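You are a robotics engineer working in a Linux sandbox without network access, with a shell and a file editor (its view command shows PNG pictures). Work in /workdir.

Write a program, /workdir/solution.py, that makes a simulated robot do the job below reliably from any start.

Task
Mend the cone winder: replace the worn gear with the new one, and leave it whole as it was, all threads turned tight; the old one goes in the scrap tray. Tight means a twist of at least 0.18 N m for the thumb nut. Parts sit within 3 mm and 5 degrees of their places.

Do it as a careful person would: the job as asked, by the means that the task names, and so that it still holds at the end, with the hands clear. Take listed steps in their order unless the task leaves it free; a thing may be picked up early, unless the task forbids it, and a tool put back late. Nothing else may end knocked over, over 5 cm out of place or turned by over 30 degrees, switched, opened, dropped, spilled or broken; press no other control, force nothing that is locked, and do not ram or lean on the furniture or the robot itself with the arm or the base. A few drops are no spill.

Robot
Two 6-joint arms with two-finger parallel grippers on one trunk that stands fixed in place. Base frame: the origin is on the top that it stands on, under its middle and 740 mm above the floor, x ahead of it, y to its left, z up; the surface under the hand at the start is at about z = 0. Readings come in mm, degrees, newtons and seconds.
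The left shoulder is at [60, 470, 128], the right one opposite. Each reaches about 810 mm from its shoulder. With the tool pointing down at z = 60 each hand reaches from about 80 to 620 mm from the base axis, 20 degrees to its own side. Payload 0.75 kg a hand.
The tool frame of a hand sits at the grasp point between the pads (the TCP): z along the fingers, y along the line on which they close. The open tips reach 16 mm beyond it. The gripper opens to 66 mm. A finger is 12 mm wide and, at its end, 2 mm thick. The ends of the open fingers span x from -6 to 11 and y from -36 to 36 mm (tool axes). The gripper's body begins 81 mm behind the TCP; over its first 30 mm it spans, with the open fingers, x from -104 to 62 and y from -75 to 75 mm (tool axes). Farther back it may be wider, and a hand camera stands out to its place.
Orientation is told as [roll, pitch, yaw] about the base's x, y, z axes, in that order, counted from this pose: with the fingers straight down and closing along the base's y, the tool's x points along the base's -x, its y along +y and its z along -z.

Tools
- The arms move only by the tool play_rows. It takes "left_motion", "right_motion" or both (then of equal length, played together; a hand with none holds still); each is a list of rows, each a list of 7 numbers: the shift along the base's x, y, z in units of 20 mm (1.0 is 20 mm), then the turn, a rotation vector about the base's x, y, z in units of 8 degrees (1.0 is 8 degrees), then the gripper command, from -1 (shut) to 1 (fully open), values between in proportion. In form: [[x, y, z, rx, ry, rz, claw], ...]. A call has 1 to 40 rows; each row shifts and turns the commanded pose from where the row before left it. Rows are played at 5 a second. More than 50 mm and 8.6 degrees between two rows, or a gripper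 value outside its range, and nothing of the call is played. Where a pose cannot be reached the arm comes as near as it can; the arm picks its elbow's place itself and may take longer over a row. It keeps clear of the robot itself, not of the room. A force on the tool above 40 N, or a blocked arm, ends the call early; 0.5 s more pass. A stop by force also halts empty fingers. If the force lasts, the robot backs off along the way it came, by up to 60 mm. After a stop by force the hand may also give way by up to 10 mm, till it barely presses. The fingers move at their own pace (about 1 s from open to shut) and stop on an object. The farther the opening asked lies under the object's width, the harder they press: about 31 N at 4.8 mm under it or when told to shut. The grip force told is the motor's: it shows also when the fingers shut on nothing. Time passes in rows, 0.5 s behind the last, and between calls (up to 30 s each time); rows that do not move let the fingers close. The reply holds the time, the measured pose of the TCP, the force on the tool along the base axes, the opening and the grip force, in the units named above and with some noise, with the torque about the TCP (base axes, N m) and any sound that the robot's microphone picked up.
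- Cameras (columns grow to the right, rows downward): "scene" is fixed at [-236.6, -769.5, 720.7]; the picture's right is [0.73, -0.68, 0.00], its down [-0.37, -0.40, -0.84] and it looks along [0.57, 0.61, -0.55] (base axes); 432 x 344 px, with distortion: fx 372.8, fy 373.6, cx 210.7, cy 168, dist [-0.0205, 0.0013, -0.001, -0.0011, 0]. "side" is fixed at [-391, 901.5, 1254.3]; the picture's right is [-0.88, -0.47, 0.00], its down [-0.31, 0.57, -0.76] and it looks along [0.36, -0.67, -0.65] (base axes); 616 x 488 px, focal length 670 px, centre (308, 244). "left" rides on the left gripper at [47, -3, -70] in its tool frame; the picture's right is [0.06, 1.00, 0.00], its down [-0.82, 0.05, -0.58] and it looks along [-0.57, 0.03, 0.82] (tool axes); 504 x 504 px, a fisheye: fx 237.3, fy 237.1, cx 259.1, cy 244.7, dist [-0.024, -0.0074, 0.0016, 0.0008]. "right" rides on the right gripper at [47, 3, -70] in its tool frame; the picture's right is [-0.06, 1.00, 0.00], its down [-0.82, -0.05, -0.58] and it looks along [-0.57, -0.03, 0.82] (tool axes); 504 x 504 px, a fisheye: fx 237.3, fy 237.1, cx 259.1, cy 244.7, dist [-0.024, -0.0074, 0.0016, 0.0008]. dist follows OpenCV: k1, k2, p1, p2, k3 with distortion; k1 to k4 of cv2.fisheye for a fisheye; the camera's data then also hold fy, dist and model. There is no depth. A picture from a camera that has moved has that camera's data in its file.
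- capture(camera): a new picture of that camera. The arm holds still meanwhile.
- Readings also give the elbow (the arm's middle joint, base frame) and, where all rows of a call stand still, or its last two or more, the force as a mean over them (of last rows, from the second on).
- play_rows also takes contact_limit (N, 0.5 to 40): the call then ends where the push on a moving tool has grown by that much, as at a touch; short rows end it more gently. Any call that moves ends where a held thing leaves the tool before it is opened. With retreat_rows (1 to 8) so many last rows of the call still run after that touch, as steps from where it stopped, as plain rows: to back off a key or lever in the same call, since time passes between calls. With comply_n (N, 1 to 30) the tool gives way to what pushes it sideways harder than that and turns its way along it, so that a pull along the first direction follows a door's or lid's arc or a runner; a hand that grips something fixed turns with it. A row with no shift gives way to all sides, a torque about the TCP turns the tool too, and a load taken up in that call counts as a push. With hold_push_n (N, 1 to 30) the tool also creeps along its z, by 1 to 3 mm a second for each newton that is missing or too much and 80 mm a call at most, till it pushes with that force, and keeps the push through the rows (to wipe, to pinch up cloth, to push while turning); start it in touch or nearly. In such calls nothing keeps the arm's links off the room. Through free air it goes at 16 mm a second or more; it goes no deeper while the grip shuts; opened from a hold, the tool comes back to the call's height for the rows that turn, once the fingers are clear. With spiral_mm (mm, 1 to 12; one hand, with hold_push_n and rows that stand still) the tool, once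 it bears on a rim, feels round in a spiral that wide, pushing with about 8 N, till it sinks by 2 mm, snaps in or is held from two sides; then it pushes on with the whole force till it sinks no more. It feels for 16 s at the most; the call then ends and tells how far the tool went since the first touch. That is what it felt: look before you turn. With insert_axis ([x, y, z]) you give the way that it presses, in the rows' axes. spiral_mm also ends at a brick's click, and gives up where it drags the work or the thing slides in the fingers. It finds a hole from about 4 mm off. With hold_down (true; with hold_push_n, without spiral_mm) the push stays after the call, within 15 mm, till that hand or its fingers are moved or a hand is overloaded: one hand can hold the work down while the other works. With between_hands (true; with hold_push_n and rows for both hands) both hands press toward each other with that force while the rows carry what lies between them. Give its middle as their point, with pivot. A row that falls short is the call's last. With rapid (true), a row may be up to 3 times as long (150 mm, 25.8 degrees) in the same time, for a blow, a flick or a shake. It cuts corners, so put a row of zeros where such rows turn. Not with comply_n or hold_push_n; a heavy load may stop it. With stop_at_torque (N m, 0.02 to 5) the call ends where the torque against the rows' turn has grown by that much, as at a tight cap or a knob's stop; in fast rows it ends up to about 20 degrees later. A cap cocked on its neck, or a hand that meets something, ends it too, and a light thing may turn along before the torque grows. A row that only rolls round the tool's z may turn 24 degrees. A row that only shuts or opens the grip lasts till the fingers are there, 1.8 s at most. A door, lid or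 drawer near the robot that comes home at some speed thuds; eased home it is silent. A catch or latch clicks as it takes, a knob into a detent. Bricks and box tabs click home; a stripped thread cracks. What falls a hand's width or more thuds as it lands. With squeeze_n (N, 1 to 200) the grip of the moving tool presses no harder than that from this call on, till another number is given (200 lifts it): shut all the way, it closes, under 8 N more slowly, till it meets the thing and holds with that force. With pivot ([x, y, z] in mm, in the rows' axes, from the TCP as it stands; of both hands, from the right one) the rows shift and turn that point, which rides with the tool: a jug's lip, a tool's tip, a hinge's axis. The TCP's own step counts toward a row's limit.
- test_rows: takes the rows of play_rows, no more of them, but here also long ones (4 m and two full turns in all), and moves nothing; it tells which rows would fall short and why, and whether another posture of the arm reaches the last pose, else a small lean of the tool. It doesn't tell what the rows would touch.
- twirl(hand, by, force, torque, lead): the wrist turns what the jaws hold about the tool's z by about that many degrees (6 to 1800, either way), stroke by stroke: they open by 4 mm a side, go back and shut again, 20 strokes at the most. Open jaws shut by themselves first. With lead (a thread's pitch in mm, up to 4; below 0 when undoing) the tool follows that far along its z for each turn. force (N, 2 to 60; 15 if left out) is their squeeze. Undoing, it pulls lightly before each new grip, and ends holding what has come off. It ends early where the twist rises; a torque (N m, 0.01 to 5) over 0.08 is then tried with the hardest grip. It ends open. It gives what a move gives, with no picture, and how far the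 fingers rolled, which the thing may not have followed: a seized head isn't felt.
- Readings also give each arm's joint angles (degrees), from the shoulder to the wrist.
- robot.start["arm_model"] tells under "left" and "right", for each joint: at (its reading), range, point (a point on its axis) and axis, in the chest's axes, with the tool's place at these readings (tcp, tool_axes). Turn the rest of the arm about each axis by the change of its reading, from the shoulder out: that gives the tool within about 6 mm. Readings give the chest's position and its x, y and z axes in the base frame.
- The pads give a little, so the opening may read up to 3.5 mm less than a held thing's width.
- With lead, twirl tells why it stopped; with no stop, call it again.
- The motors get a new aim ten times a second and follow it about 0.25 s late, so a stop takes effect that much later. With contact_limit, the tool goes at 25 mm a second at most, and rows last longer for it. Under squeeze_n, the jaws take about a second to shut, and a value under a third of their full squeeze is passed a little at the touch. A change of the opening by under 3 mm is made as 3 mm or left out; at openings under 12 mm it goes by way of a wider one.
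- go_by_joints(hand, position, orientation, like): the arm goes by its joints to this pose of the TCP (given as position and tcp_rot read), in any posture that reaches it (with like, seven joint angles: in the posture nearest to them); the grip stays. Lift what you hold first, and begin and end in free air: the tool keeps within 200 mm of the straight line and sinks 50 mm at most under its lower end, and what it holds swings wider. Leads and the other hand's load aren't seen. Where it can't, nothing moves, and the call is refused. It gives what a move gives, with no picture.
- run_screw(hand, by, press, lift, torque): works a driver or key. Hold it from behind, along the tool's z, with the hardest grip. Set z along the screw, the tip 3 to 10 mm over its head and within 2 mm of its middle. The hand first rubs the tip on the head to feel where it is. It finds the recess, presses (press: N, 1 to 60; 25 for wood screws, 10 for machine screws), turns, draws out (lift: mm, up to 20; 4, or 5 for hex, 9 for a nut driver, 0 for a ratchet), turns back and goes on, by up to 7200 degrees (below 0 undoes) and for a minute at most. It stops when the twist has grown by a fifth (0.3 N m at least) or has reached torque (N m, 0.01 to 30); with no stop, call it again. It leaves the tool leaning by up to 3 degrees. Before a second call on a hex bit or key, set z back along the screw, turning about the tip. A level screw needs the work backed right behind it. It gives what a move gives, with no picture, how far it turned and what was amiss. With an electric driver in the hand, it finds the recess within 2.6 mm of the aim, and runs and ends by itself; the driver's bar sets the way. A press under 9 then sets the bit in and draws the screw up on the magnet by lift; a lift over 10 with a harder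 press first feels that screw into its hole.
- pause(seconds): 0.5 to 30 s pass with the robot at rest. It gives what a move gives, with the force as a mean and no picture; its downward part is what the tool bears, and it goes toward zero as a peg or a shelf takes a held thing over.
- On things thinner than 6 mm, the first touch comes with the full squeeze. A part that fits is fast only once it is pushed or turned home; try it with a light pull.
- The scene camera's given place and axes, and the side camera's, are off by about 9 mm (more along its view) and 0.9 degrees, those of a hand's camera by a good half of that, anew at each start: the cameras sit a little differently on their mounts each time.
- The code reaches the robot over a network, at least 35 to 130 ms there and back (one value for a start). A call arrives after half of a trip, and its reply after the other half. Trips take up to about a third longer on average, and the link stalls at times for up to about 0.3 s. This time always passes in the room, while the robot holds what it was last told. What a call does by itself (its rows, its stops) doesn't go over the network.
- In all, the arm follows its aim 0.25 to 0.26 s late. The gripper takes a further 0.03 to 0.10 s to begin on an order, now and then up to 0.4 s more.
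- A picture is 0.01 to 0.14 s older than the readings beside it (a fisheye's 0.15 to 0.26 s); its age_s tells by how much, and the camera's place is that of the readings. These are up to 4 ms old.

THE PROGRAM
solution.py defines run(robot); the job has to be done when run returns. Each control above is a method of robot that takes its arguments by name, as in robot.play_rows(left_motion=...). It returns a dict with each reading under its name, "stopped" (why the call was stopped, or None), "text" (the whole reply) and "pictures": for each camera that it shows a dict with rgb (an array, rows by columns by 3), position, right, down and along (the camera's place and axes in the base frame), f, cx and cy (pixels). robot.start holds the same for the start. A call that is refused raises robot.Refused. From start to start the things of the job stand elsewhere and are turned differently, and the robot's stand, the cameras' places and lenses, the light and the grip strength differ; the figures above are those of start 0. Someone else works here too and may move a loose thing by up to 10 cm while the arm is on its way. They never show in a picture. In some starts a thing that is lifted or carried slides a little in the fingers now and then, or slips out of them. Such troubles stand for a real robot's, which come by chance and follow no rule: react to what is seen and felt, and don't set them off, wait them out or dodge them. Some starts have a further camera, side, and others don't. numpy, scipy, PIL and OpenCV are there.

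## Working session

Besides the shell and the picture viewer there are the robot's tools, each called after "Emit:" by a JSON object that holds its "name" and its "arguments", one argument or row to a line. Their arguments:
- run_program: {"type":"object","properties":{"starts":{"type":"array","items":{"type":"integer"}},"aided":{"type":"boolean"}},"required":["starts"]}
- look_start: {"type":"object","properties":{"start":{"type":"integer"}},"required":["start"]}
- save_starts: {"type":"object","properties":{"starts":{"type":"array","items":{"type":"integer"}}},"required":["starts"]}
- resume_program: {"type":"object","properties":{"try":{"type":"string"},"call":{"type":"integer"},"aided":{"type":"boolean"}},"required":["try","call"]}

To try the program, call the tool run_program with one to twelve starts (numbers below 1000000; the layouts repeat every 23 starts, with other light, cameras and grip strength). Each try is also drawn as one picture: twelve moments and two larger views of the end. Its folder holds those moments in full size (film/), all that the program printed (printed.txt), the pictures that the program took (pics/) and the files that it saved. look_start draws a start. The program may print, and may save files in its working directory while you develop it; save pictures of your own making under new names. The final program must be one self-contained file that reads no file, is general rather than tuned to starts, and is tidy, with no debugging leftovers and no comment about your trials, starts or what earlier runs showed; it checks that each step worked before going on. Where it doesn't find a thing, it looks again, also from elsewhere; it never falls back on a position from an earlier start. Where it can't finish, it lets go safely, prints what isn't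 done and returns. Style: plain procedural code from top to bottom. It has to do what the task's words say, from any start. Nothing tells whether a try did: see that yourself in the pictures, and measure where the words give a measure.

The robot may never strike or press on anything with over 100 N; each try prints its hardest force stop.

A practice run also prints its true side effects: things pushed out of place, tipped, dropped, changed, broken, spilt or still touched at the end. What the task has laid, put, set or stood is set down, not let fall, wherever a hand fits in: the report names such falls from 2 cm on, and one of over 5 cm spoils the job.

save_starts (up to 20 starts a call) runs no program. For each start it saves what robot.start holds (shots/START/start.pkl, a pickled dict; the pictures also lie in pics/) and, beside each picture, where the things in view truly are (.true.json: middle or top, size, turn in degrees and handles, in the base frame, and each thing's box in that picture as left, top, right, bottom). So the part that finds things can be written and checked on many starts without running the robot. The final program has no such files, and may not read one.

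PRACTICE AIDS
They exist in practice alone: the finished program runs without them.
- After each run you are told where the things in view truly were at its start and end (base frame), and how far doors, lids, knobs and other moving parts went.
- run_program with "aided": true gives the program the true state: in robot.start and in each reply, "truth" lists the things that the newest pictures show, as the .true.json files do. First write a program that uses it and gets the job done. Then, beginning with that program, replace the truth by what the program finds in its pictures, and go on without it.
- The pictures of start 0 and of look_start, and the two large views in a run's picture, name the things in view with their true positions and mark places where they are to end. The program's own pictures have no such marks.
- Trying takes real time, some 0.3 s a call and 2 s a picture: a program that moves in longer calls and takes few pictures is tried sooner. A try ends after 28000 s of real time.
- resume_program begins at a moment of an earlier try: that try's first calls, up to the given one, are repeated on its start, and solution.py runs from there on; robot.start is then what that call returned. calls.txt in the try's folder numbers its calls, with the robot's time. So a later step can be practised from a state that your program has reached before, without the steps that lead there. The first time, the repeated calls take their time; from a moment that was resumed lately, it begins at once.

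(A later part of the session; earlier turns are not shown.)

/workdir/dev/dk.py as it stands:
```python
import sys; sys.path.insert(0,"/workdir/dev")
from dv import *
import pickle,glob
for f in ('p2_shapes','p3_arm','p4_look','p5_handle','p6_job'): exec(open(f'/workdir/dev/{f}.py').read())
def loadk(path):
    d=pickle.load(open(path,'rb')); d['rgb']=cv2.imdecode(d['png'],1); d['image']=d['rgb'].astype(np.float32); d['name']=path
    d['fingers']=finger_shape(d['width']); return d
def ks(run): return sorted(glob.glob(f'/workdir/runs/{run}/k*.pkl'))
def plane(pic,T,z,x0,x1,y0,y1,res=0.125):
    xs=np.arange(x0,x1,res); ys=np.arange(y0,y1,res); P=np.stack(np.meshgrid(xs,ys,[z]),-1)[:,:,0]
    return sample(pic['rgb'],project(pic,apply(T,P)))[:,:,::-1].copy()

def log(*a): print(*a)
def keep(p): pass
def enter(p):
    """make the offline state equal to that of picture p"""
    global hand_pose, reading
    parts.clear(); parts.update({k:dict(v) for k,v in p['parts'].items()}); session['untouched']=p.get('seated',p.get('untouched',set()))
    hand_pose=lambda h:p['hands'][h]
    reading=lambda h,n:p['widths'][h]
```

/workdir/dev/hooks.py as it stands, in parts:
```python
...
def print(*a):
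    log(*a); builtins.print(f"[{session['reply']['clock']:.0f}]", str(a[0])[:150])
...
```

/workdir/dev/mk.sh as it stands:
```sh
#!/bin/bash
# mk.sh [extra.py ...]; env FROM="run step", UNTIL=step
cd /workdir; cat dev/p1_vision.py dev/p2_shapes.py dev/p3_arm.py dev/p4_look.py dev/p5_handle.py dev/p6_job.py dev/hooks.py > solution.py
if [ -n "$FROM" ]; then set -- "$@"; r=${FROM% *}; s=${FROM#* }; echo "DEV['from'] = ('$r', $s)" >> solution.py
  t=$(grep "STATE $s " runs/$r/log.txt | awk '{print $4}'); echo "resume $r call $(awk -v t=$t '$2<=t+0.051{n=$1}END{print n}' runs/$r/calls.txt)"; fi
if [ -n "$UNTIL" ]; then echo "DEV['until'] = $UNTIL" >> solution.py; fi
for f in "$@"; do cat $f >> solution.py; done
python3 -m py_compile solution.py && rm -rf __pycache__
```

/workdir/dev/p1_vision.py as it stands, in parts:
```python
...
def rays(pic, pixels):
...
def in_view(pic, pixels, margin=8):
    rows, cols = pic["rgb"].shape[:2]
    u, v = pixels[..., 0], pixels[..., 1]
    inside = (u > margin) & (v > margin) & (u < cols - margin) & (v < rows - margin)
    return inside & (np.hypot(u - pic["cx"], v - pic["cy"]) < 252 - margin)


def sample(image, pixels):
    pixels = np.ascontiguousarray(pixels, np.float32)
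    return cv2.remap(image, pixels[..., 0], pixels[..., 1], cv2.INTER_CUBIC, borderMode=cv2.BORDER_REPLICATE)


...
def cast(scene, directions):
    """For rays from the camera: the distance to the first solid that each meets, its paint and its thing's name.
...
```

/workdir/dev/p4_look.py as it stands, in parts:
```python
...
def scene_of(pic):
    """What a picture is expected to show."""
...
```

Emit:
{"name": "run_program", "arguments": {
  "starts": [624,625,626,627,628,629,630,631,632,633,634,635]
}}

```text
start 624: the program ran to its end; ended at 1307 s after 716 calls; force stops 0; side effects: none; picture: runs/060_start624/film.png
truly, at the start (base frame, mm): drive gear middle [255.0, 82.0, 58.0], turned -90.0 degrees; spindle gear middle [255.0, -40.0, 58.0], turned -90.0 degrees; new gear middle [148.0, -176.0, 17.0], turned 3.0 degrees; bridge plate middle [255.0, 30.0, 62.0], turned -90.0 degrees; thumb nut middle [255.0, 10.0, 75.0], turned -90.0 degrees; winding head middle [255.0, -40.0, 104.0], turned -90.0 degrees; winder crank middle [255.0, 99.0, 96.0], turned -90.0 degrees; worn gear middle [255.0, 10.0, 44.0], turned -84.0 degrees; scrap tray top [270.0, -340.0, 15.0], turned -90.0 degrees; cone winder base middle [255.0, 30.0, 44.0], turned -90.0 degrees; scrap tray middle [270.0, -340.0, 22.0], turned -90.0 degrees; cone winder project board middle [320.0, -70.0, 6.0], turned -90.0 degrees; cone winder leaflet middle [585.0, -390.0, 133.0], turned -90.0 degrees; paper tape roll middle [650.0, 220.0, 8.0], turned -90.0 degrees; blue t-shirt middle [422.0, 421.0, 34.0], its own corners (two of the hem, then the upper outer ends) [[422.0, 352.0, 2.0], [422.0, 409.0, 1.0], [516.0, 450.0, 1.0], [340.0, 362.0, 5.0]], the middle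 of its top edge [427.0, 512.0, 2.0], 21% lying open; ribbon reel middle [640.0, 315.0, 11.0], turned -20.0 degrees
truly, at the end (base frame, mm): drive gear middle [254.0, 84.0, 58.0], turned -94.0 degrees; spindle gear middle [254.0, -38.0, 58.0], turned -88.0 degrees; new gear middle [254.0, 12.0, 44.0], turned -68.0 degrees; bridge plate middle [254.0, 32.0, 62.0], turned -91.0 degrees; thumb nut middle [254.0, 12.0, 75.0], turned 132.0 degrees; winding head middle [254.0, -38.0, 103.0], turned 147.0 degrees; winder crank middle [254.0, 100.0, 96.0], turned -90.0 degrees; worn gear middle [269.0, -339.0, 27.0], turned -85.0 degrees; scrap tray top [270.0, -339.0, 15.0], turned -90.0 degrees; scrap tray middle [270.0, -339.0, 22.0], turned -90.0 degrees; cone winder project board middle [320.0, -69.0, 6.0], turned -90.0 degrees; cone winder base middle [254.0, 32.0, 44.0], turned -90.0 degrees; blue t-shirt middle [422.0, 421.0, 34.0], its own corners (two of the hem, then the upper outer ends) [[422.0, 352.0, 2.0], [422.0, 409.0, 1.0], [516.0, 450.0, 1.0], [340.0, 362.0, 5.0]], the middle of its top edge [427.0, 512.0, 2.0], 21% lying open; cone winder leaflet middle [585.0, -390.0, 133.0], turned -90.0 degrees; ribbon reel middle [640.0, 315.0, 11.0], turned -20.0 degrees; paper tape roll middle [650.0, 220.0, 8.0], turned -90.0 degrees
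Mishap: the right arm was stopped on its way (stopped in row 8 (right hand): the held thing left the tool; the commanded pose is now the measured one)
Mishap: the left arm was stopped on its way (stopped in row 15 (left hand): the held thing left the tool; the commanded pose is now the measured one)
Mishap: the crank has turned in the fingers
The cone winder is mended, and the worn gear is in the scrap tray.

start 625: the program ran to its end; ended at 1046 s after 604 calls; force stops 0; side effects: none; picture: runs/060_start625/film.png
truly, at the start (base frame, mm): drive gear middle [255.0, 82.0, 58.0], turned -90.0 degrees; spindle gear middle [255.0, -40.0, 58.0], turned -90.0 degrees; new gear middle [186.0, -207.0, 23.0], turned 177.0 degrees; bridge plate middle [255.0, 30.0, 62.0], turned -90.0 degrees; thumb nut middle [255.0, 10.0, 75.0], turned -90.0 degrees; winding head middle [255.0, -40.0, 104.0], turned -90.0 degrees; winder crank middle [255.0, 99.0, 96.0], turned -90.0 degrees; worn gear middle [255.0, 10.0, 44.0], turned -84.0 degrees; scrap tray top [270.0, -340.0, 15.0], turned -90.0 degrees; cone winder base middle [255.0, 30.0, 44.0], turned -90.0 degrees; scrap tray middle [270.0, -340.0, 22.0], turned -90.0 degrees; cone winder project board middle [320.0, -70.0, 6.0], turned -90.0 degrees; cone winder leaflet middle [586.0, -409.0, 133.0], turned -89.0 degrees; blue t-shirt middle [422.0, 421.0, 34.0], its own corners (two of the hem, then the upper outer ends) [[422.0, 352.0, 2.0], [422.0, 409.0, 1.0], [516.0, 450.0, 1.0], [340.0, 362.0, 5.0]], the middle of its top edge [427.0, 512.0, 2.0], 21% lying open; paper tape roll middle [650.0, 220.0, 8.0], turned -90.0 degrees; ribbon reel middle [640.0, 315.0, 11.0], turned -20.0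 degrees
truly, at the end (base frame, mm): drive gear middle [255.0, 83.0, 58.0], turned -91.0 degrees; spindle gear middle [255.0, -39.0, 58.0], turned -91.0 degrees; new gear middle [254.0, 11.0, 44.0], turned 174.0 degrees; bridge plate middle [255.0, 31.0, 62.0], turned -90.0 degrees; thumb nut middle [255.0, 11.0, 75.0], turned -48.0 degrees; winding head middle [255.0, -39.0, 103.0], turned -90.0 degrees; winder crank middle [255.0, 100.0, 96.0], turned -90.0 degrees; worn gear middle [270.0, -341.0, 27.0], turned -89.0 degrees; scrap tray top [270.0, -340.0, 15.0], turned -90.0 degrees; scrap tray middle [270.0, -340.0, 22.0], turned -90.0 degrees; cone winder project board middle [320.0, -70.0, 6.0], turned -90.0 degrees; cone winder base middle [255.0, 31.0, 44.0], turned -90.0 degrees; blue t-shirt middle [422.0, 421.0, 34.0], its own corners (two of the hem, then the upper outer ends) [[422.0, 352.0, 2.0], [422.0, 409.0, 1.0], [516.0, 450.0, 1.0], [340.0, 362.0, 5.0]], the middle of its top edge [427.0, 512.0, 2.0], 21% lying open; cone winder leaflet middle [586.0, -409.0, 133.0], turned -89.0 degrees; ribbon reel middle [640.0, 315.0, 11.0], turned -20.0 degrees; paper tape roll middle [650.0, 220.0, 8.0], turned -90.0 degrees
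The cone winder is mended, and the worn gear is in the scrap tray.

start 626: the program ran to its end; ended at 1164 s after 641 calls; force stops 0; side effects: none; picture: runs/060_start626/film.png
truly, at the start (base frame, mm): drive gear middle [255.0, 82.0, 58.0], turned -90.0 degrees; spindle gear middle [255.0, -40.0, 58.0], turned -90.0 degrees; new gear middle [240.0, -200.0, 23.0], turned -90.0 degrees; bridge plate middle [255.0, 30.0, 62.0], turned -90.0 degrees; thumb nut middle [255.0, 10.0, 75.0], turned -90.0 degrees; winding head middle [255.0, -40.0, 104.0], turned -90.0 degrees; winder crank middle [255.0, 99.0, 96.0], turned -90.0 degrees; worn gear middle [255.0, 10.0, 44.0], turned -84.0 degrees; scrap tray top [270.0, -340.0, 15.0], turned -90.0 degrees; cone winder base middle [255.0, 30.0, 44.0], turned -90.0 degrees; cone winder project board middle [320.0, -70.0, 6.0], turned -90.0 degrees; scrap tray middle [270.0, -340.0, 22.0], turned -90.0 degrees; cone winder leaflet middle [577.0, -378.0, 133.0], turned -89.0 degrees; blue t-shirt middle [422.0, 421.0, 34.0], its own corners (two of the hem, then the upper outer ends) [[422.0, 352.0, 2.0], [422.0, 409.0, 1.0], [516.0, 450.0, 1.0], [340.0, 362.0, 5.0]], the middle of its top edge [427.0, 512.0, 2.0], 21% lying open; paper tape roll middle [650.0, 220.0, 8.0], turned -90.0 degrees; ribbon reel middle [640.0, 315.0, 11.0], turned -20.0 degrees
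truly, at the end (base frame, mm): drive gear middle [255.0, 83.0, 58.0], turned -92.0 degrees; spindle gear middle [254.0, -39.0, 58.0], turned -91.0 degrees; new gear middle [255.0, 11.0, 44.0], turned -92.0 degrees; bridge plate middle [254.0, 32.0, 62.0], turned -90.0 degrees; thumb nut middle [255.0, 11.0, 75.0], turned -21.0 degrees; winding head middle [254.0, -39.0, 103.0], turned -92.0 degrees; winder crank middle [255.0, 100.0, 96.0], turned -91.0 degrees; worn gear middle [271.0, -339.0, 27.0], turned -86.0 degrees; scrap tray top [270.0, -340.0, 15.0], turned -90.0 degrees; scrap tray middle [270.0, -340.0, 22.0], turned -90.0 degrees; cone winder project board middle [320.0, -70.0, 6.0], turned -90.0 degrees; cone winder base middle [255.0, 31.0, 44.0], turned -90.0 degrees; blue t-shirt middle [422.0, 421.0, 34.0], its own corners (two of the hem, then the upper outer ends) [[422.0, 352.0, 2.0], [422.0, 409.0, 1.0], [516.0, 450.0, 1.0], [340.0, 362.0, 5.0]], the middle of its top edge [427.0, 512.0, 2.0], 21% lying open; cone winder leaflet middle [577.0, -378.0, 133.0], turned -89.0 degrees; ribbon reel middle [640.0, 315.0, 11.0], turned -20.0 degrees; paper tape roll middle [650.0, 220.0, 8.0], turned -90.0 degrees
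Mishap: the new gear is not where it was
Mishap: the left arm was stopped on its way (stopped in row 17 (left hand): the held thing left the tool; the commanded pose is now the measured one)
Mishap: the nut has turned in the fingers
Mishap: the nut has turned in the fingers
The cone winder is mended, and the worn gear is in the scrap tray.

start 627: the program ran to its end; ended at 1038 s after 589 calls; force stops 0; side effects: none; picture: runs/060_start627/film.png
truly, at the start (base frame, mm): drive gear middle [255.0, 82.0, 58.0], turned -90.0 degrees; spindle gear middle [255.0, -40.0, 58.0], turned -90.0 degrees; new gear middle [174.0, -173.0, 22.0], turned -114.0 degrees; bridge plate middle [255.0, 30.0, 62.0], turned -90.0 degrees; thumb nut middle [255.0, 10.0, 75.0], turned -90.0 degrees; winding head middle [255.0, -40.0, 104.0], turned -90.0 degrees; winder crank middle [255.0, 99.0, 96.0], turned -90.0 degrees; worn gear middle [255.0, 10.0, 44.0], turned -84.0 degrees; scrap tray top [304.0, -251.0, 15.0], turned 172.0 degrees; cone winder base middle [255.0, 30.0, 44.0], turned -90.0 degrees; scrap tray middle [304.0, -251.0, 22.0], turned 172.0 degrees; cone winder project board middle [320.0, -70.0, 6.0], turned -90.0 degrees; cone winder leaflet middle [581.0, -390.0, 133.0], turned -92.0 degrees; blue t-shirt middle [422.0, 421.0, 34.0], its own corners (two of the hem, then the upper outer ends) [[422.0, 352.0, 2.0], [422.0, 409.0, 1.0], [516.0, 450.0, 1.0], [340.0, 362.0, 5.0]], the middle of its top edge [427.0, 512.0, 2.0], 21% lying open; paper tape roll middle [650.0, 220.0, 8.0], turned -90.0 degrees; ribbon reel middle [640.0, 315.0, 11.0], turned -20.0 degrees
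truly, at the end (base frame, mm): drive gear middle [254.0, 83.0, 58.0], turned -94.0 degrees; spindle gear middle [253.0, -39.0, 58.0], turned -93.0 degrees; new gear middle [253.0, 12.0, 44.0], turned -114.0 degrees; bridge plate middle [253.0, 31.0, 62.0], turned -90.0 degrees; thumb nut middle [253.0, 11.0, 75.0], turned 139.0 degrees; winding head middle [253.0, -39.0, 103.0], turned -90.0 degrees; winder crank middle [254.0, 100.0, 96.0], turned -90.0 degrees; worn gear middle [303.0, -250.0, 27.0], turned -87.0 degrees; scrap tray top [304.0, -251.0, 15.0], turned 172.0 degrees; scrap tray middle [304.0, -251.0, 22.0], turned 172.0 degrees; cone winder project board middle [320.0, -70.0, 6.0], turned -90.0 degrees; cone winder base middle [253.0, 31.0, 44.0], turned -91.0 degrees; blue t-shirt middle [422.0, 421.0, 34.0], its own corners (two of the hem, then the upper outer ends) [[422.0, 352.0, 2.0], [422.0, 409.0, 1.0], [516.0, 450.0, 1.0], [340.0, 362.0, 5.0]], the middle of its top edge [427.0, 512.0, 2.0], 21% lying open; cone winder leaflet middle [581.0, -390.0, 133.0], turned -92.0 degrees; ribbon reel middle [640.0, 315.0, 11.0], turned -20.0 degrees; paper tape roll middle [650.0, 220.0, 8.0], turned -90.0 degrees
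Mishap: the new gear is not where it was
The cone winder is mended, and the worn gear is in the scrap tray.

start 628: the program ran to its end; ended at 1052 s after 613 calls; force stops 0; side effects: none; picture: runs/060_start628/film.png
truly, at the start (base frame, mm): drive gear middle [255.0, 82.0, 58.0], turned -90.0 degrees; spindle gear middle [255.0, -40.0, 58.0], turned -90.0 degrees; new gear middle [168.0, -217.0, 20.0], turned -3.0 degrees; bridge plate middle [255.0, 30.0, 62.0], turned -90.0 degrees; thumb nut middle [255.0, 10.0, 75.0], turned -90.0 degrees; winding head middle [255.0, -40.0, 104.0], turned -90.0 degrees; winder crank middle [255.0, 99.0, 96.0], turned -90.0 degrees; worn gear middle [255.0, 10.0, 44.0], turned -84.0 degrees; scrap tray top [304.0, -225.0, 15.0], turned -173.0 degrees; scrap tray middle [304.0, -225.0, 22.0], turned -173.0 degrees; cone winder base middle [255.0, 30.0, 44.0], turned -90.0 degrees; cone winder project board middle [320.0, -70.0, 6.0], turned -90.0 degrees; cone winder leaflet middle [578.0, -417.0, 133.0], turned -90.0 degrees; blue t-shirt middle [422.0, 421.0, 34.0], its own corners (two of the hem, then the upper outer ends) [[422.0, 352.0, 2.0], [422.0, 409.0, 1.0], [516.0, 450.0, 1.0], [340.0, 362.0, 5.0]], the middle of its top edge [427.0, 512.0, 2.0], 21% lying open; paper tape roll middle [650.0, 220.0, 8.0], turned -90.0 degrees; ribbon reel middle [640.0, 315.0, 11.0], turned -20.0 degrees
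truly, at the end (base frame, mm): drive gear middle [255.0, 81.0, 58.0], turned -88.0 degrees; spindle gear middle [255.0, -41.0, 58.0], turned -89.0 degrees; new gear middle [256.0, 9.0, 44.0], turned -78.0 degrees; bridge plate middle [256.0, 28.0, 62.0], turned -90.0 degrees; thumb nut middle [255.0, 9.0, 75.0], turned -55.0 degrees; winding head middle [255.0, -40.0, 103.0], turned -91.0 degrees; winder crank middle [255.0, 98.0, 96.0], turned -90.0 degrees; worn gear middle [303.0, -226.0, 27.0], turned -87.0 degrees; scrap tray top [304.0, -226.0, 15.0], turned -173.0 degrees; scrap tray middle [304.0, -226.0, 22.0], turned -173.0 degrees; cone winder project board middle [320.0, -71.0, 6.0], turned -90.0 degrees; cone winder base middle [255.0, 29.0, 44.0], turned -90.0 degrees; blue t-shirt middle [422.0, 421.0, 34.0], its own corners (two of the hem, then the upper outer ends) [[422.0, 352.0, 2.0], [422.0, 409.0, 1.0], [516.0, 450.0, 1.0], [340.0, 362.0, 5.0]], the middle of its top edge [427.0, 512.0, 2.0], 21% lying open; cone winder leaflet middle [578.0, -417.0, 133.0], turned -90.0 degrees; ribbon reel middle [640.0, 315.0, 11.0], turned -20.0 degrees; paper tape roll middle [650.0, 220.0, 8.0], turned -90.0 degrees
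Mishap: the left arm was stopped (stopped in row 8 (left hand): the held thing left the tool; the commanded pose is now the measured one)
Mishap: the bridge does not go down
The cone winder is mended, and the worn gear is in the scrap tray.

start 629: the program ran to its end; ended at 1036 s after 586 calls; force stops 0; side effects: none; picture: runs/060_start629/film.png
truly, at the start (base frame, mm): drive gear middle [255.0, 82.0, 58.0], turned -90.0 degrees; spindle gear middle [255.0, -40.0, 58.0], turned -90.0 degrees; new gear middle [171.0, -212.0, 21.0], turned 118.0 degrees; bridge plate middle [255.0, 30.0, 62.0], turned -90.0 degrees; thumb nut middle [255.0, 10.0, 75.0], turned -90.0 degrees; winding head middle [255.0, -40.0, 104.0], turned -90.0 degrees; winder crank middle [255.0, 99.0, 96.0], turned -90.0 degrees; worn gear middle [255.0, 10.0, 44.0], turned -84.0 degrees; scrap tray top [270.0, -340.0, 15.0], turned -90.0 degrees; cone winder base middle [255.0, 30.0, 44.0], turned -90.0 degrees; scrap tray middle [270.0, -340.0, 22.0], turned -90.0 degrees; cone winder project board middle [320.0, -70.0, 6.0], turned -90.0 degrees; cone winder leaflet middle [589.0, -390.0, 133.0], turned -90.0 degrees; paper tape roll middle [650.0, 220.0, 8.0], turned -90.0 degrees; blue t-shirt middle [422.0, 421.0, 34.0], its own corners (two of the hem, then the upper outer ends) [[422.0, 352.0, 2.0], [422.0, 409.0, 1.0], [516.0, 450.0, 1.0], [340.0, 362.0, 5.0]], the middle of its top edge [427.0, 512.0, 2.0], 21% lying open; ribbon reel middle [640.0, 315.0, 11.0], turned -20.0 degrees
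truly, at the end (base frame, mm): drive gear middle [255.0, 82.0, 58.0], turned -90.0 degrees; spindle gear middle [255.0, -40.0, 58.0], turned -90.0 degrees; new gear middle [255.0, 10.0, 44.0], turned 44.0 degrees; bridge plate middle [254.0, 30.0, 62.0], turned -90.0 degrees; thumb nut middle [255.0, 10.0, 75.0], turned -55.0 degrees; winding head middle [255.0, -40.0, 103.0], turned -90.0 degrees; winder crank middle [255.0, 99.0, 96.0], turned -90.0 degrees; worn gear middle [271.0, -339.0, 27.0], turned -84.0 degrees; scrap tray top [270.0, -340.0, 15.0], turned -90.0 degrees; scrap tray middle [270.0, -340.0, 22.0], turned -90.0 degrees; cone winder project board middle [320.0, -70.0, 6.0], turned -90.0 degrees; cone winder base middle [255.0, 30.0, 44.0], turned -90.0 degrees; blue t-shirt middle [422.0, 421.0, 34.0], its own corners (two of the hem, then the upper outer ends) [[422.0, 352.0, 2.0], [422.0, 409.0, 1.0], [516.0, 450.0, 1.0], [340.0, 362.0, 5.0]], the middle of its top edge [427.0, 512.0, 2.0], 21% lying open; cone winder leaflet middle [589.0, -390.0, 133.0], turned -90.0 degrees; ribbon reel middle [640.0, 315.0, 11.0], turned -20.0 degrees; paper tape roll middle [650.0, 220.0, 8.0], turned -90.0 degrees
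The cone winder is mended, and the worn gear is in the scrap tray.

start 630: the program ran to its end; ended at 1056 s after 584 calls; force stops 0; side effects: none; picture: runs/060_start630/film.png
truly, at the start (base frame, mm): drive gear middle [205.0, 132.0, 58.0], turned -90.0 degrees; spindle gear middle [205.0, 10.0, 58.0], turned -90.0 degrees; new gear middle [138.0, -124.0, 23.0], turned 19.0 degrees; bridge plate middle [205.0, 80.0, 62.0], turned -90.0 degrees; thumb nut middle [205.0, 60.0, 75.0], turned -90.0 degrees; winding head middle [205.0, 10.0, 104.0], turned -90.0 degrees; winder crank middle [205.0, 149.0, 96.0], turned -90.0 degrees; worn gear middle [205.0, 60.0, 44.0], turned -84.0 degrees; scrap tray top [220.0, -290.0, 15.0], turned -90.0 degrees; cone winder project board middle [270.0, -20.0, 6.0], turned -90.0 degrees; cone winder base middle [205.0, 80.0, 44.0], turned -90.0 degrees; scrap tray middle [220.0, -290.0, 22.0], turned -90.0 degrees; cone winder leaflet middle [531.0, -393.0, 133.0], turned -89.0 degrees; paper tape roll middle [600.0, 270.0, 8.0], turned -90.0 degrees; blue t-shirt middle [372.0, 471.0, 34.0], its own corners (two of the hem, then the upper outer ends) [[372.0, 402.0, 2.0], [372.0, 459.0, 1.0], [466.0, 500.0, 1.0], [290.0, 412.0, 5.0]], the middle of its top edge [377.0, 562.0, 2.0], 21% lying open; ribbon reel middle [590.0, 365.0, 11.0], turned -20.0 degrees
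truly, at the end (base frame, mm): drive gear middle [205.0, 132.0, 58.0], turned -90.0 degrees; spindle gear middle [205.0, 10.0, 58.0], turned -91.0 degrees; new gear middle [205.0, 60.0, 44.0], turned 19.0 degrees; bridge plate middle [205.0, 81.0, 62.0], turned -90.0 degrees; thumb nut middle [205.0, 60.0, 75.0], turned 126.0 degrees; winding head middle [205.0, 10.0, 103.0], turned -95.0 degrees; winder crank middle [204.0, 149.0, 96.0], turned -88.0 degrees; worn gear middle [219.0, -290.0, 27.0], turned -89.0 degrees; scrap tray top [220.0, -290.0, 15.0], turned -90.0 degrees; scrap tray middle [220.0, -290.0, 22.0], turned -90.0 degrees; cone winder project board middle [270.0, -20.0, 6.0], turned -90.0 degrees; cone winder base middle [205.0, 80.0, 44.0], turned -90.0 degrees; blue t-shirt middle [372.0, 471.0, 34.0], its own corners (two of the hem, then the upper outer ends) [[372.0, 402.0, 2.0], [372.0, 459.0, 1.0], [466.0, 500.0, 1.0], [290.0, 412.0, 5.0]], the middle of its top edge [377.0, 562.0, 2.0], 21% lying open; cone winder leaflet middle [531.0, -393.0, 133.0], turned -89.0 degrees; ribbon reel middle [590.0, 365.0, 11.0], turned -20.0 degrees; paper tape roll middle [600.0, 270.0, 8.0], turned -90.0 degrees
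The cone winder is mended, and the worn gear is in the scrap tray.

start 631: the program ran to its end; ended at 1038 s after 572 calls; force stops 0; side effects: none; picture: runs/060_start631/film.png
truly, at the start (base frame, mm): drive gear middle [255.0, 82.0, 58.0], turned -90.0 degrees; spindle gear middle [255.0, -40.0, 58.0], turned -90.0 degrees; new gear middle [145.0, -168.0, 12.0], turned -125.0 degrees; bridge plate middle [255.0, 30.0, 62.0], turned -90.0 degrees; thumb nut middle [255.0, 10.0, 75.0], turned -90.0 degrees; winding head middle [255.0, -40.0, 104.0], turned -90.0 degrees; winder crank middle [255.0, 99.0, 96.0], turned -90.0 degrees; worn gear middle [255.0, 10.0, 44.0], turned -84.0 degrees; scrap tray top [270.0, -340.0, 15.0], turned -90.0 degrees; cone winder base middle [255.0, 30.0, 44.0], turned -90.0 degrees; cone winder project board middle [320.0, -70.0, 6.0], turned -90.0 degrees; scrap tray middle [270.0, -340.0, 22.0], turned -90.0 degrees; blue t-shirt middle [422.0, 421.0, 34.0], its own corners (two of the hem, then the upper outer ends) [[422.0, 352.0, 2.0], [422.0, 409.0, 1.0], [516.0, 450.0, 1.0], [340.0, 362.0, 5.0]], the middle of its top edge [427.0, 512.0, 2.0], 21% lying open; cone winder leaflet middle [585.0, -390.0, 133.0], turned -90.0 degrees; paper tape roll middle [650.0, 220.0, 8.0], turned -90.0 degrees; ribbon reel middle [640.0, 315.0, 11.0], turned -20.0 degrees
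truly, at the end (base frame, mm): drive gear middle [255.0, 82.0, 58.0], turned -92.0 degrees; spindle gear middle [255.0, -40.0, 58.0], turned -91.0 degrees; new gear middle [255.0, 10.0, 44.0], turned -126.0 degrees; bridge plate middle [255.0, 30.0, 62.0], turned -90.0 degrees; thumb nut middle [255.0, 10.0, 75.0], turned -48.0 degrees; winding head middle [255.0, -40.0, 104.0], turned -90.0 degrees; winder crank middle [254.0, 99.0, 96.0], turned -89.0 degrees; worn gear middle [270.0, -339.0, 27.0], turned -86.0 degrees; scrap tray top [270.0, -340.0, 15.0], turned -90.0 degrees; scrap tray middle [270.0, -340.0, 22.0], turned -90.0 degrees; cone winder project board middle [320.0, -70.0, 6.0], turned -90.0 degrees; cone winder base middle [255.0, 30.0, 44.0], turned -90.0 degrees; blue t-shirt middle [422.0, 421.0, 34.0], its own corners (two of the hem, then the upper outer ends) [[422.0, 352.0, 2.0], [422.0, 409.0, 1.0], [516.0, 450.0, 1.0], [340.0, 362.0, 5.0]], the middle of its top edge [427.0, 512.0, 2.0], 21% lying open; cone winder leaflet middle [585.0, -390.0, 133.0], turned -90.0 degrees; ribbon reel middle [640.0, 315.0, 11.0], turned -20.0 degrees; yarn cake middle [630.0, 430.0, 30.0], turned -70.0 degrees
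The cone winder is mended, and the worn gear is in the scrap tray.

start 632: the program ran to its end; ended at 1081 s after 591 calls; force stops 0; side effects: none; picture: runs/060_start632/film.png
truly, at the start (base frame, mm): drive gear middle [255.0, 82.0, 58.0], turned -90.0 degrees; spindle gear middle [255.0, -40.0, 58.0], turned -90.0 degrees; new gear middle [155.0, -245.0, 18.0], turned -80.0 degrees; bridge plate middle [255.0, 30.0, 62.0], turned -90.0 degrees; thumb nut middle [255.0, 10.0, 75.0], turned -90.0 degrees; winding head middle [255.0, -40.0, 104.0], turned -90.0 degrees; winder crank middle [255.0, 99.0, 96.0], turned -90.0 degrees; worn gear middle [255.0, 10.0, 44.0], turned -84.0 degrees; scrap tray top [270.0, -340.0, 15.0], turned -90.0 degrees; cone winder base middle [255.0, 30.0, 44.0], turned -90.0 degrees; cone winder project board middle [320.0, -70.0, 6.0], turned -90.0 degrees; scrap tray middle [270.0, -340.0, 22.0], turned -90.0 degrees; blue t-shirt middle [422.0, 421.0, 34.0], its own corners (two of the hem, then the upper outer ends) [[422.0, 352.0, 2.0], [422.0, 409.0, 1.0], [516.0, 450.0, 1.0], [340.0, 362.0, 5.0]], the middle of its top edge [427.0, 512.0, 2.0], 21% lying open; cone winder leaflet middle [577.0, -378.0, 133.0], turned -89.0 degrees; paper tape roll middle [650.0, 220.0, 8.0], turned -90.0 degrees; ribbon reel middle [640.0, 315.0, 11.0], turned -20.0 degrees
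truly, at the end (base frame, mm): drive gear middle [255.0, 82.0, 58.0], turned -91.0 degrees; spindle gear middle [255.0, -40.0, 58.0], turned -92.0 degrees; new gear middle [254.0, 10.0, 44.0], turned -153.0 degrees; bridge plate middle [255.0, 29.0, 62.0], turned -90.0 degrees; thumb nut middle [255.0, 10.0, 75.0], turned -53.0 degrees; winding head middle [255.0, -40.0, 103.0], turned -90.0 degrees; winder crank middle [255.0, 99.0, 96.0], turned -91.0 degrees; worn gear middle [269.0, -339.0, 27.0], turned -87.0 degrees; scrap tray top [270.0, -340.0, 15.0], turned -90.0 degrees; scrap tray middle [270.0, -340.0, 22.0], turned -90.0 degrees; cone winder project board middle [320.0, -70.0, 6.0], turned -90.0 degrees; cone winder base middle [255.0, 30.0, 44.0], turned -90.0 degrees; blue t-shirt middle [422.0, 421.0, 34.0], its own corners (two of the hem, then the upper outer ends) [[422.0, 352.0, 2.0], [422.0, 409.0, 1.0], [516.0, 450.0, 1.0], [340.0, 362.0, 5.0]], the middle of its top edge [427.0, 512.0, 2.0], 21% lying open; cone winder leaflet middle [577.0, -378.0, 133.0], turned -89.0 degrees; ribbon reel middle [640.0, 315.0, 11.0], turned -20.0 degrees; paper tape roll middle [650.0, 220.0, 8.0], turned -90.0 degrees
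The cone winder is mended, and the worn gear is in the scrap tray.

start 633: the program ran to its end; ended at 321 s after 111 calls; force stops 0; side effects: none; picture: runs/060_start633/film.png
truly, at the start (base frame, mm): drive gear middle [255.0, 82.0, 58.0], turned -90.0 degrees; spindle gear middle [255.0, -40.0, 58.0], turned -90.0 degrees; new gear middle [210.0, -172.0, 23.0], turned -22.0 degrees; bridge plate middle [255.0, 30.0, 62.0], turned -90.0 degrees; thumb nut middle [255.0, 10.0, 75.0], turned -90.0 degrees; winding head middle [255.0, -40.0, 104.0], turned -90.0 degrees; winder crank middle [255.0, 99.0, 96.0], turned -90.0 degrees; worn gear middle [255.0, 10.0, 44.0], turned -84.0 degrees; scrap tray top [270.0, -340.0, 15.0], turned -90.0 degrees; cone winder base middle [255.0, 30.0, 44.0], turned -90.0 degrees; cone winder project board middle [320.0, -70.0, 6.0], turned -90.0 degrees; scrap tray middle [270.0, -340.0, 22.0], turned -90.0 degrees; blue t-shirt middle [422.0, 421.0, 34.0], its own corners (two of the hem, then the upper outer ends) [[422.0, 352.0, 2.0], [422.0, 409.0, 1.0], [516.0, 450.0, 1.0], [340.0, 362.0, 5.0]], the middle of its top edge [427.0, 512.0, 2.0], 21% lying open; cone winder leaflet middle [575.0, -397.0, 133.0], turned -89.0 degrees; paper tape roll middle [650.0, 220.0, 8.0], turned -90.0 degrees; ribbon reel middle [640.0, 315.0, 11.0], turned -20.0 degrees
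truly, at the end (base frame, mm): drive gear middle [255.0, 82.0, 58.0], turned -90.0 degrees; spindle gear middle [255.0, -40.0, 58.0], turned -90.0 degrees; new gear middle [210.0, -172.0, 23.0], turned -22.0 degrees; bridge plate middle [255.0, 30.0, 62.0], turned -90.0 degrees; thumb nut middle [255.0, 10.0, 75.0], turned -90.0 degrees; winding head middle [255.0, -40.0, 104.0], turned -90.0 degrees; winder crank middle [255.0, 99.0, 96.0], turned -90.0 degrees; worn gear middle [255.0, 10.0, 44.0], turned -84.0 degrees; scrap tray top [270.0, -340.0, 15.0], turned -90.0 degrees; scrap tray middle [270.0, -340.0, 22.0], turned -90.0 degrees; cone winder project board middle [320.0, -70.0, 6.0], turned -90.0 degrees; cone winder base middle [255.0, 30.0, 44.0], turned -90.0 degrees; blue t-shirt middle [422.0, 421.0, 34.0], its own corners (two of the hem, then the upper outer ends) [[422.0, 352.0, 2.0], [422.0, 409.0, 1.0], [516.0, 450.0, 1.0], [340.0, 362.0, 5.0]], the middle of its top edge [427.0, 512.0, 2.0], 21% lying open; cone winder leaflet middle [575.0, -397.0, 133.0], turned -89.0 degrees; ribbon reel middle [640.0, 315.0, 11.0], turned -20.0 degrees; paper tape roll middle [650.0, 220.0, 8.0], turned -90.0 degrees
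Looking from elsewhere, as the way is out of the right arm's reach
Looking from elsewhere, as the left hand has no clear way
Stopped, as the new gear was not found. Not done: find the new gear; find the scrap tray; take the head off; take the crank off; take the nut off; take the bridge off; put the worn gear in the tray; put the new gear in; put the bridge back; put the nut back and turn it tight; put the head back; put the crank back; check the tray and take the hands away.

start 634: the program ran to its end; ended at 1174 s after 639 calls; force stops 0; side effects: none; picture: runs/060_start634/film.png
truly, at the start (base frame, mm): drive gear middle [205.0, 132.0, 58.0], turned -90.0 degrees; spindle gear middle [205.0, 10.0, 58.0], turned -90.0 degrees; new gear middle [168.0, -166.0, 23.0], turned -54.0 degrees; bridge plate middle [205.0, 80.0, 62.0], turned -90.0 degrees; thumb nut middle [205.0, 60.0, 75.0], turned -90.0 degrees; winding head middle [205.0, 10.0, 104.0], turned -90.0 degrees; winder crank middle [205.0, 149.0, 96.0], turned -90.0 degrees; worn gear middle [205.0, 60.0, 44.0], turned -84.0 degrees; scrap tray top [220.0, -290.0, 15.0], turned -90.0 degrees; cone winder project board middle [270.0, -20.0, 6.0], turned -90.0 degrees; cone winder base middle [205.0, 80.0, 44.0], turned -90.0 degrees; scrap tray middle [220.0, -290.0, 22.0], turned -90.0 degrees; cone winder leaflet middle [531.0, -382.0, 133.0], turned -90.0 degrees; paper tape roll middle [600.0, 270.0, 8.0], turned -90.0 degrees; blue t-shirt middle [372.0, 471.0, 34.0], its own corners (two of the hem, then the upper outer ends) [[372.0, 402.0, 2.0], [372.0, 459.0, 1.0], [466.0, 500.0, 1.0], [290.0, 412.0, 5.0]], the middle of its top edge [377.0, 562.0, 2.0],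 21% lying open; ribbon reel middle [590.0, 365.0, 11.0], turned -20.0 degrees
truly, at the end (base frame, mm): drive gear middle [204.0, 132.0, 58.0], turned -91.0 degrees; spindle gear middle [204.0, 11.0, 58.0], turned -89.0 degrees; new gear middle [204.0, 60.0, 44.0], turned -56.0 degrees; bridge plate middle [205.0, 80.0, 62.0], turned -90.0 degrees; thumb nut middle [204.0, 61.0, 75.0], turned -144.0 degrees; winding head middle [204.0, 11.0, 103.0], turned -89.0 degrees; winder crank middle [205.0, 149.0, 96.0], turned -91.0 degrees; worn gear middle [219.0, -289.0, 27.0], turned -84.0 degrees; scrap tray top [220.0, -290.0, 15.0], turned -90.0 degrees; scrap tray middle [220.0, -290.0, 22.0], turned -90.0 degrees; cone winder project board middle [270.0, -20.0, 6.0], turned -90.0 degrees; cone winder base middle [204.0, 81.0, 44.0], turned -90.0 degrees; blue t-shirt middle [372.0, 471.0, 34.0], its own corners (two of the hem, then the upper outer ends) [[372.0, 402.0, 2.0], [372.0, 459.0, 1.0], [466.0, 500.0, 1.0], [290.0, 412.0, 5.0]], the middle of its top edge [377.0, 562.0, 2.0], 21% lying open; cone winder leaflet middle [531.0, -382.0, 133.0], turned -90.0 degrees; ribbon reel middle [590.0, 365.0, 11.0], turned -20.0 degrees; paper tape roll middle [600.0, 270.0, 8.0], turned -90.0 degrees
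Mishap: the head has turned in the fingers
Mishap: the nut is not where it was
The cone winder is mended, and the worn gear is in the scrap tray.

start 635: the program ran to its end; ended at 1032 s after 555 calls; force stops 0; side effects: none; picture: runs/060_start635/film.png
truly, at the start (base frame, mm): drive gear middle [255.0, 82.0, 58.0], turned -90.0 degrees; spindle gear middle [255.0, -40.0, 58.0], turned -90.0 degrees; new gear middle [175.0, -182.0, 22.0], turned 102.0 degrees; bridge plate middle [255.0, 30.0, 62.0], turned -90.0 degrees; thumb nut middle [255.0, 10.0, 75.0], turned -90.0 degrees; winding head middle [255.0, -40.0, 104.0], turned -90.0 degrees; winder crank middle [255.0, 99.0, 96.0], turned -90.0 degrees; worn gear middle [255.0, 10.0, 44.0], turned -84.0 degrees; scrap tray top [270.0, -340.0, 15.0], turned -90.0 degrees; cone winder base middle [255.0, 30.0, 44.0], turned -90.0 degrees; cone winder project board middle [320.0, -70.0, 6.0], turned -90.0 degrees; scrap tray middle [270.0, -340.0, 22.0], turned -90.0 degrees; cone winder leaflet middle [585.0, -379.0, 133.0], turned -89.0 degrees; paper tape roll middle [650.0, 220.0, 8.0], turned -90.0 degrees; blue t-shirt middle [422.0, 421.0, 34.0], its own corners (two of the hem, then the upper outer ends) [[422.0, 352.0, 2.0], [422.0, 409.0, 1.0], [516.0, 450.0, 1.0], [340.0, 362.0, 5.0]], the middle of its top edge [427.0, 512.0, 2.0], 21% lying open; ribbon reel middle [640.0, 315.0, 11.0], turned -20.0 degrees
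truly, at the end (base frame, mm): drive gear middle [255.0, 83.0, 58.0], turned -90.0 degrees; spindle gear middle [254.0, -39.0, 58.0], turned -91.0 degrees; new gear middle [254.0, 11.0, 44.0], turned 30.0 degrees; bridge plate middle [255.0, 31.0, 62.0], turned -90.0 degrees; thumb nut middle [254.0, 11.0, 75.0], turned -46.0 degrees; winding head middle [254.0, -39.0, 103.0], turned -90.0 degrees; winder crank middle [255.0, 100.0, 96.0], turned -91.0 degrees; worn gear middle [270.0, -339.0, 27.0], turned -87.0 degrees; scrap tray top [270.0, -340.0, 15.0], turned -90.0 degrees; scrap tray middle [270.0, -340.0, 22.0], turned -90.0 degrees; cone winder project board middle [320.0, -70.0, 6.0], turned -90.0 degrees; cone winder base middle [254.0, 31.0, 44.0], turned -90.0 degrees; blue t-shirt middle [422.0, 421.0, 34.0], its own corners (two of the hem, then the upper outer ends) [[422.0, 352.0, 2.0], [422.0, 409.0, 1.0], [516.0, 450.0, 1.0], [340.0, 362.0, 5.0]], the middle of its top edge [427.0, 512.0, 2.0], 21% lying open; cone winder leaflet middle [585.0, -379.0, 133.0], turned -89.0 degrees; ribbon reel middle [640.0, 315.0, 11.0], turned -20.0 degrees; paper tape roll middle [650.0, 220.0, 8.0], turned -90.0 degrees
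The cone winder is mended, and the worn gear is in the scrap tray.
```

```bash
cd /workdir; ls runs/060_start633/pics/*.png | sed 's#.*/##' | tr '\n' ' '; python3 - <<'EOF'
import cv2,glob,numpy as np
f=sorted(glob.glob('/workdir/runs/060_start633/pics/*right.png'))
print(len(f))
ims=[cv2.resize(cv2.imread(x),None,fx=.62,fy=.62,interpolation=cv2.INTER_AREA) for x in f[:20]]
for im,x in zip(ims,f): cv2.putText(im,x.split('/')[-1][:3],(2,14),0,.5,(0,255,255),1)
while len(ims)%5: ims.append(ims[0]*0)
cv2.imwrite('/workdir/v/a1.png',np.vstack([np.hstack(ims[i:i+5]) for i in range(0,len(ims),5)]))
EOF
```

```text
000_left.png 000_right.png 000_scene.png 000_side.png 005_right.png 008_right.png 010_right.png 013_right.png 015_right.png 018_right.png 021_right.png 024_right.png 031_left.png 033_left.png 036_left.png 039_left.png 042_left.png 045_left.png 047_left.png 052_right.png 055_right.png 057_right.png 060_right.png 062_right.png 065_right.png 067_right.png 070_right.png 072_right.png 075_right.png 077_right.png 080_right.png 084_right.png 089_right.png 094_left.png 096_left.png 100_left.png 103_left.png 107_left.png 109_left.png 111_left.png 113_left.png 116_left.png 118_left.png 120_left.png 123_left.png 126_left.png 129_left.png 23
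```

View /workdir/v/a1.png

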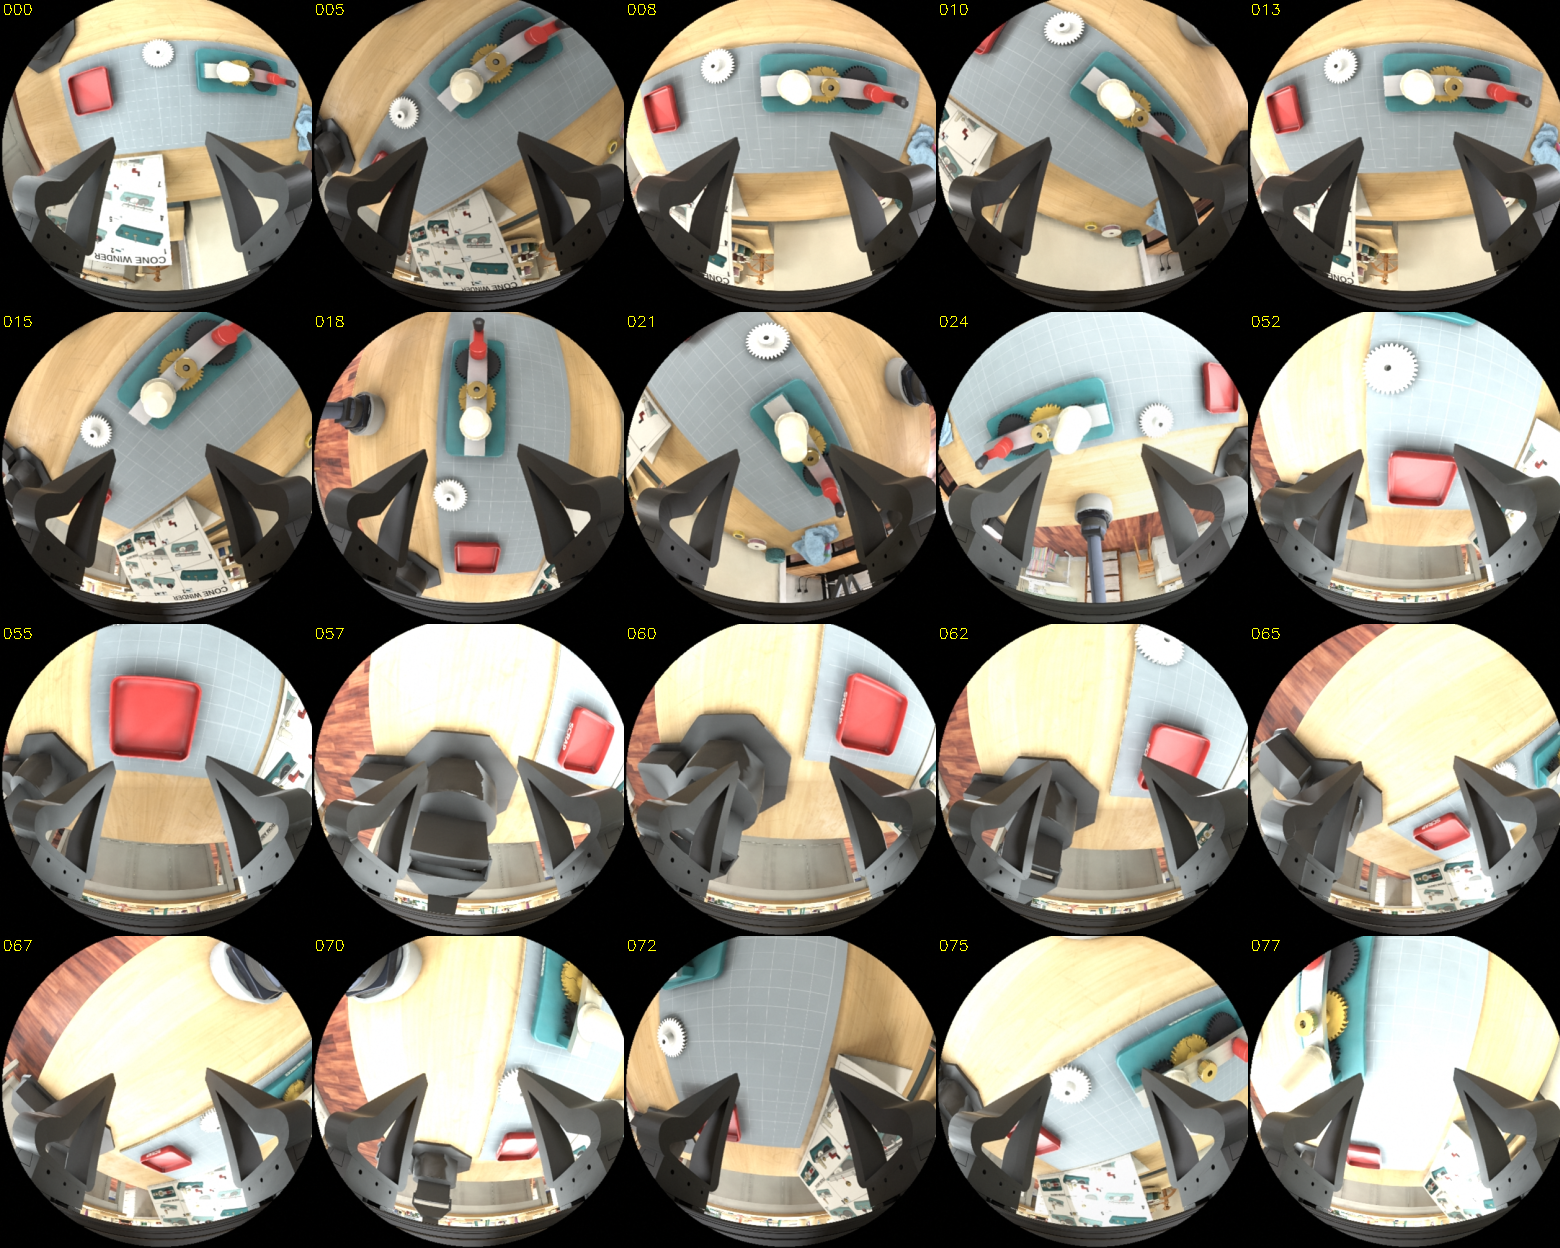

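```bash
cd /workdir && UNTIL=3 dev/mk.sh && cat > dev/e27.py <<'EOF'
exec(open("/workdir/dev/dk.py").read())
np.set_printoptions(precision=2, suppress=True, linewidth=200)
def log(*a): pass
def matcol(p):
    px=np.stack(np.meshgrid(np.arange(6,504,14.),np.arange(6,504,14.)),-1).reshape(-1,2); px=px[in_view(p,px)]
    d,pa,th=cast(scene_of(p),rays(p,px)); c=sample(p['image'],px[None])[0]
    return [np.median(c[th==n],0) if (th==n).sum()>15 else np.full(3,np.nan) for n in ('board',p['hand'])]
if __name__=='__main__':
  for run in sys.argv[1:]:
    run=run.split('/')[-1]; out={'left':[],'right':[]}
    for k in ks(run)[::2]:
        p=loadk(k); enter(p); out[p['hand']].append(matcol(p)[0])
    print(run,*[f"{h} {np.nanpercentile(np.array(v)[:,1],[0,50,100]).round()} {np.nanmedian(v,0).round()}" for h,v in out.items()],flush=True)
EOF
python3 dev/e27.py runs/059_start* runs/053_start60[0-9]
```

```text
059_start612 left [105. 126. 156.] [114. 126. 126.] right [128. 151. 177.] [144. 151. 150.]
059_start613 left [101. 127. 151.] [115. 127. 124.] right [109. 148. 189.] [132. 148. 148.]
059_start614 left [102. 132. 162.] [118. 132. 138.] right [112. 174. 196.] [140. 174. 194.]
059_start615 left [134. 156. 179.] [158. 156. 149.] right [129. 145. 179.] [135. 145. 146.]
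059_start616 left [111. 138. 184.] [121. 138. 142.] right [133. 195. 229.] [172. 195. 197.]
059_start617 left [132. 151. 188.] [140. 151. 154.] right [105. 142. 169.] [126. 142. 154.]
059_start618 left [ 99. 124. 171.] [118. 124. 118.] right [ 81. 100. 150.] [ 98. 100.  95.]
059_start619 left [112. 128. 174.] [120. 128. 128.] right [134. 184. 213.] [170. 184. 186.]
059_start620 left [ 99. 126. 160.] [118. 126. 120.] right [ 97. 128. 183.] [126. 128. 116.]
059_start621 left [ 89. 108. 136.] [101. 108. 107.] right [103. 123. 161.] [110. 123. 127.]
059_start622 left [110. 127. 162.] [112. 127. 134.] right [112. 132. 164.] [114. 132. 146.]
059_start623 left [ 88. 112. 153.] [108. 112. 107.] right [ 99. 126. 179.] [120. 126. 120.]
053_start600 left [122. 147. 199.] [137. 147. 140.] right [ 98. 117. 172.] [118. 117. 107.]
053_start601 left [ 90. 126. 146.] [119. 126. 126.] right [ 87. 129. 154.] [125. 129. 128.]
053_start602 left [ 96. 130. 144.] [120. 130. 132.] right [ 88.  98. 137.] [98. 98. 96.]
053_start603 left [ 82. 108. 135.] [104. 108. 103.] right [ 98. 115. 159.] [105. 115. 115.]
053_start604 left [104. 117. 154.] [104. 117. 119.] right [102. 131. 150.] [119. 131. 133.]
053_start605 left [100. 114. 142.] [108. 114. 110.] right [111. 138. 172.] [130. 138. 136.]
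053_start606 left [112. 124. 161.] [102. 124. 128.] right [ 87. 110. 148.] [105. 110. 104.]
053_start607 left [102. 132. 160.] [124. 132. 132.] right [109. 144. 174.] [134. 144. 145.]
053_start608 left [100. 122. 145.] [116. 122. 112.] right [105. 121. 160.] [118. 121. 112.]
053_start609 left [130. 153. 208.] [146. 153. 148.] right [114. 142. 181.] [130. 142. 140.]
```

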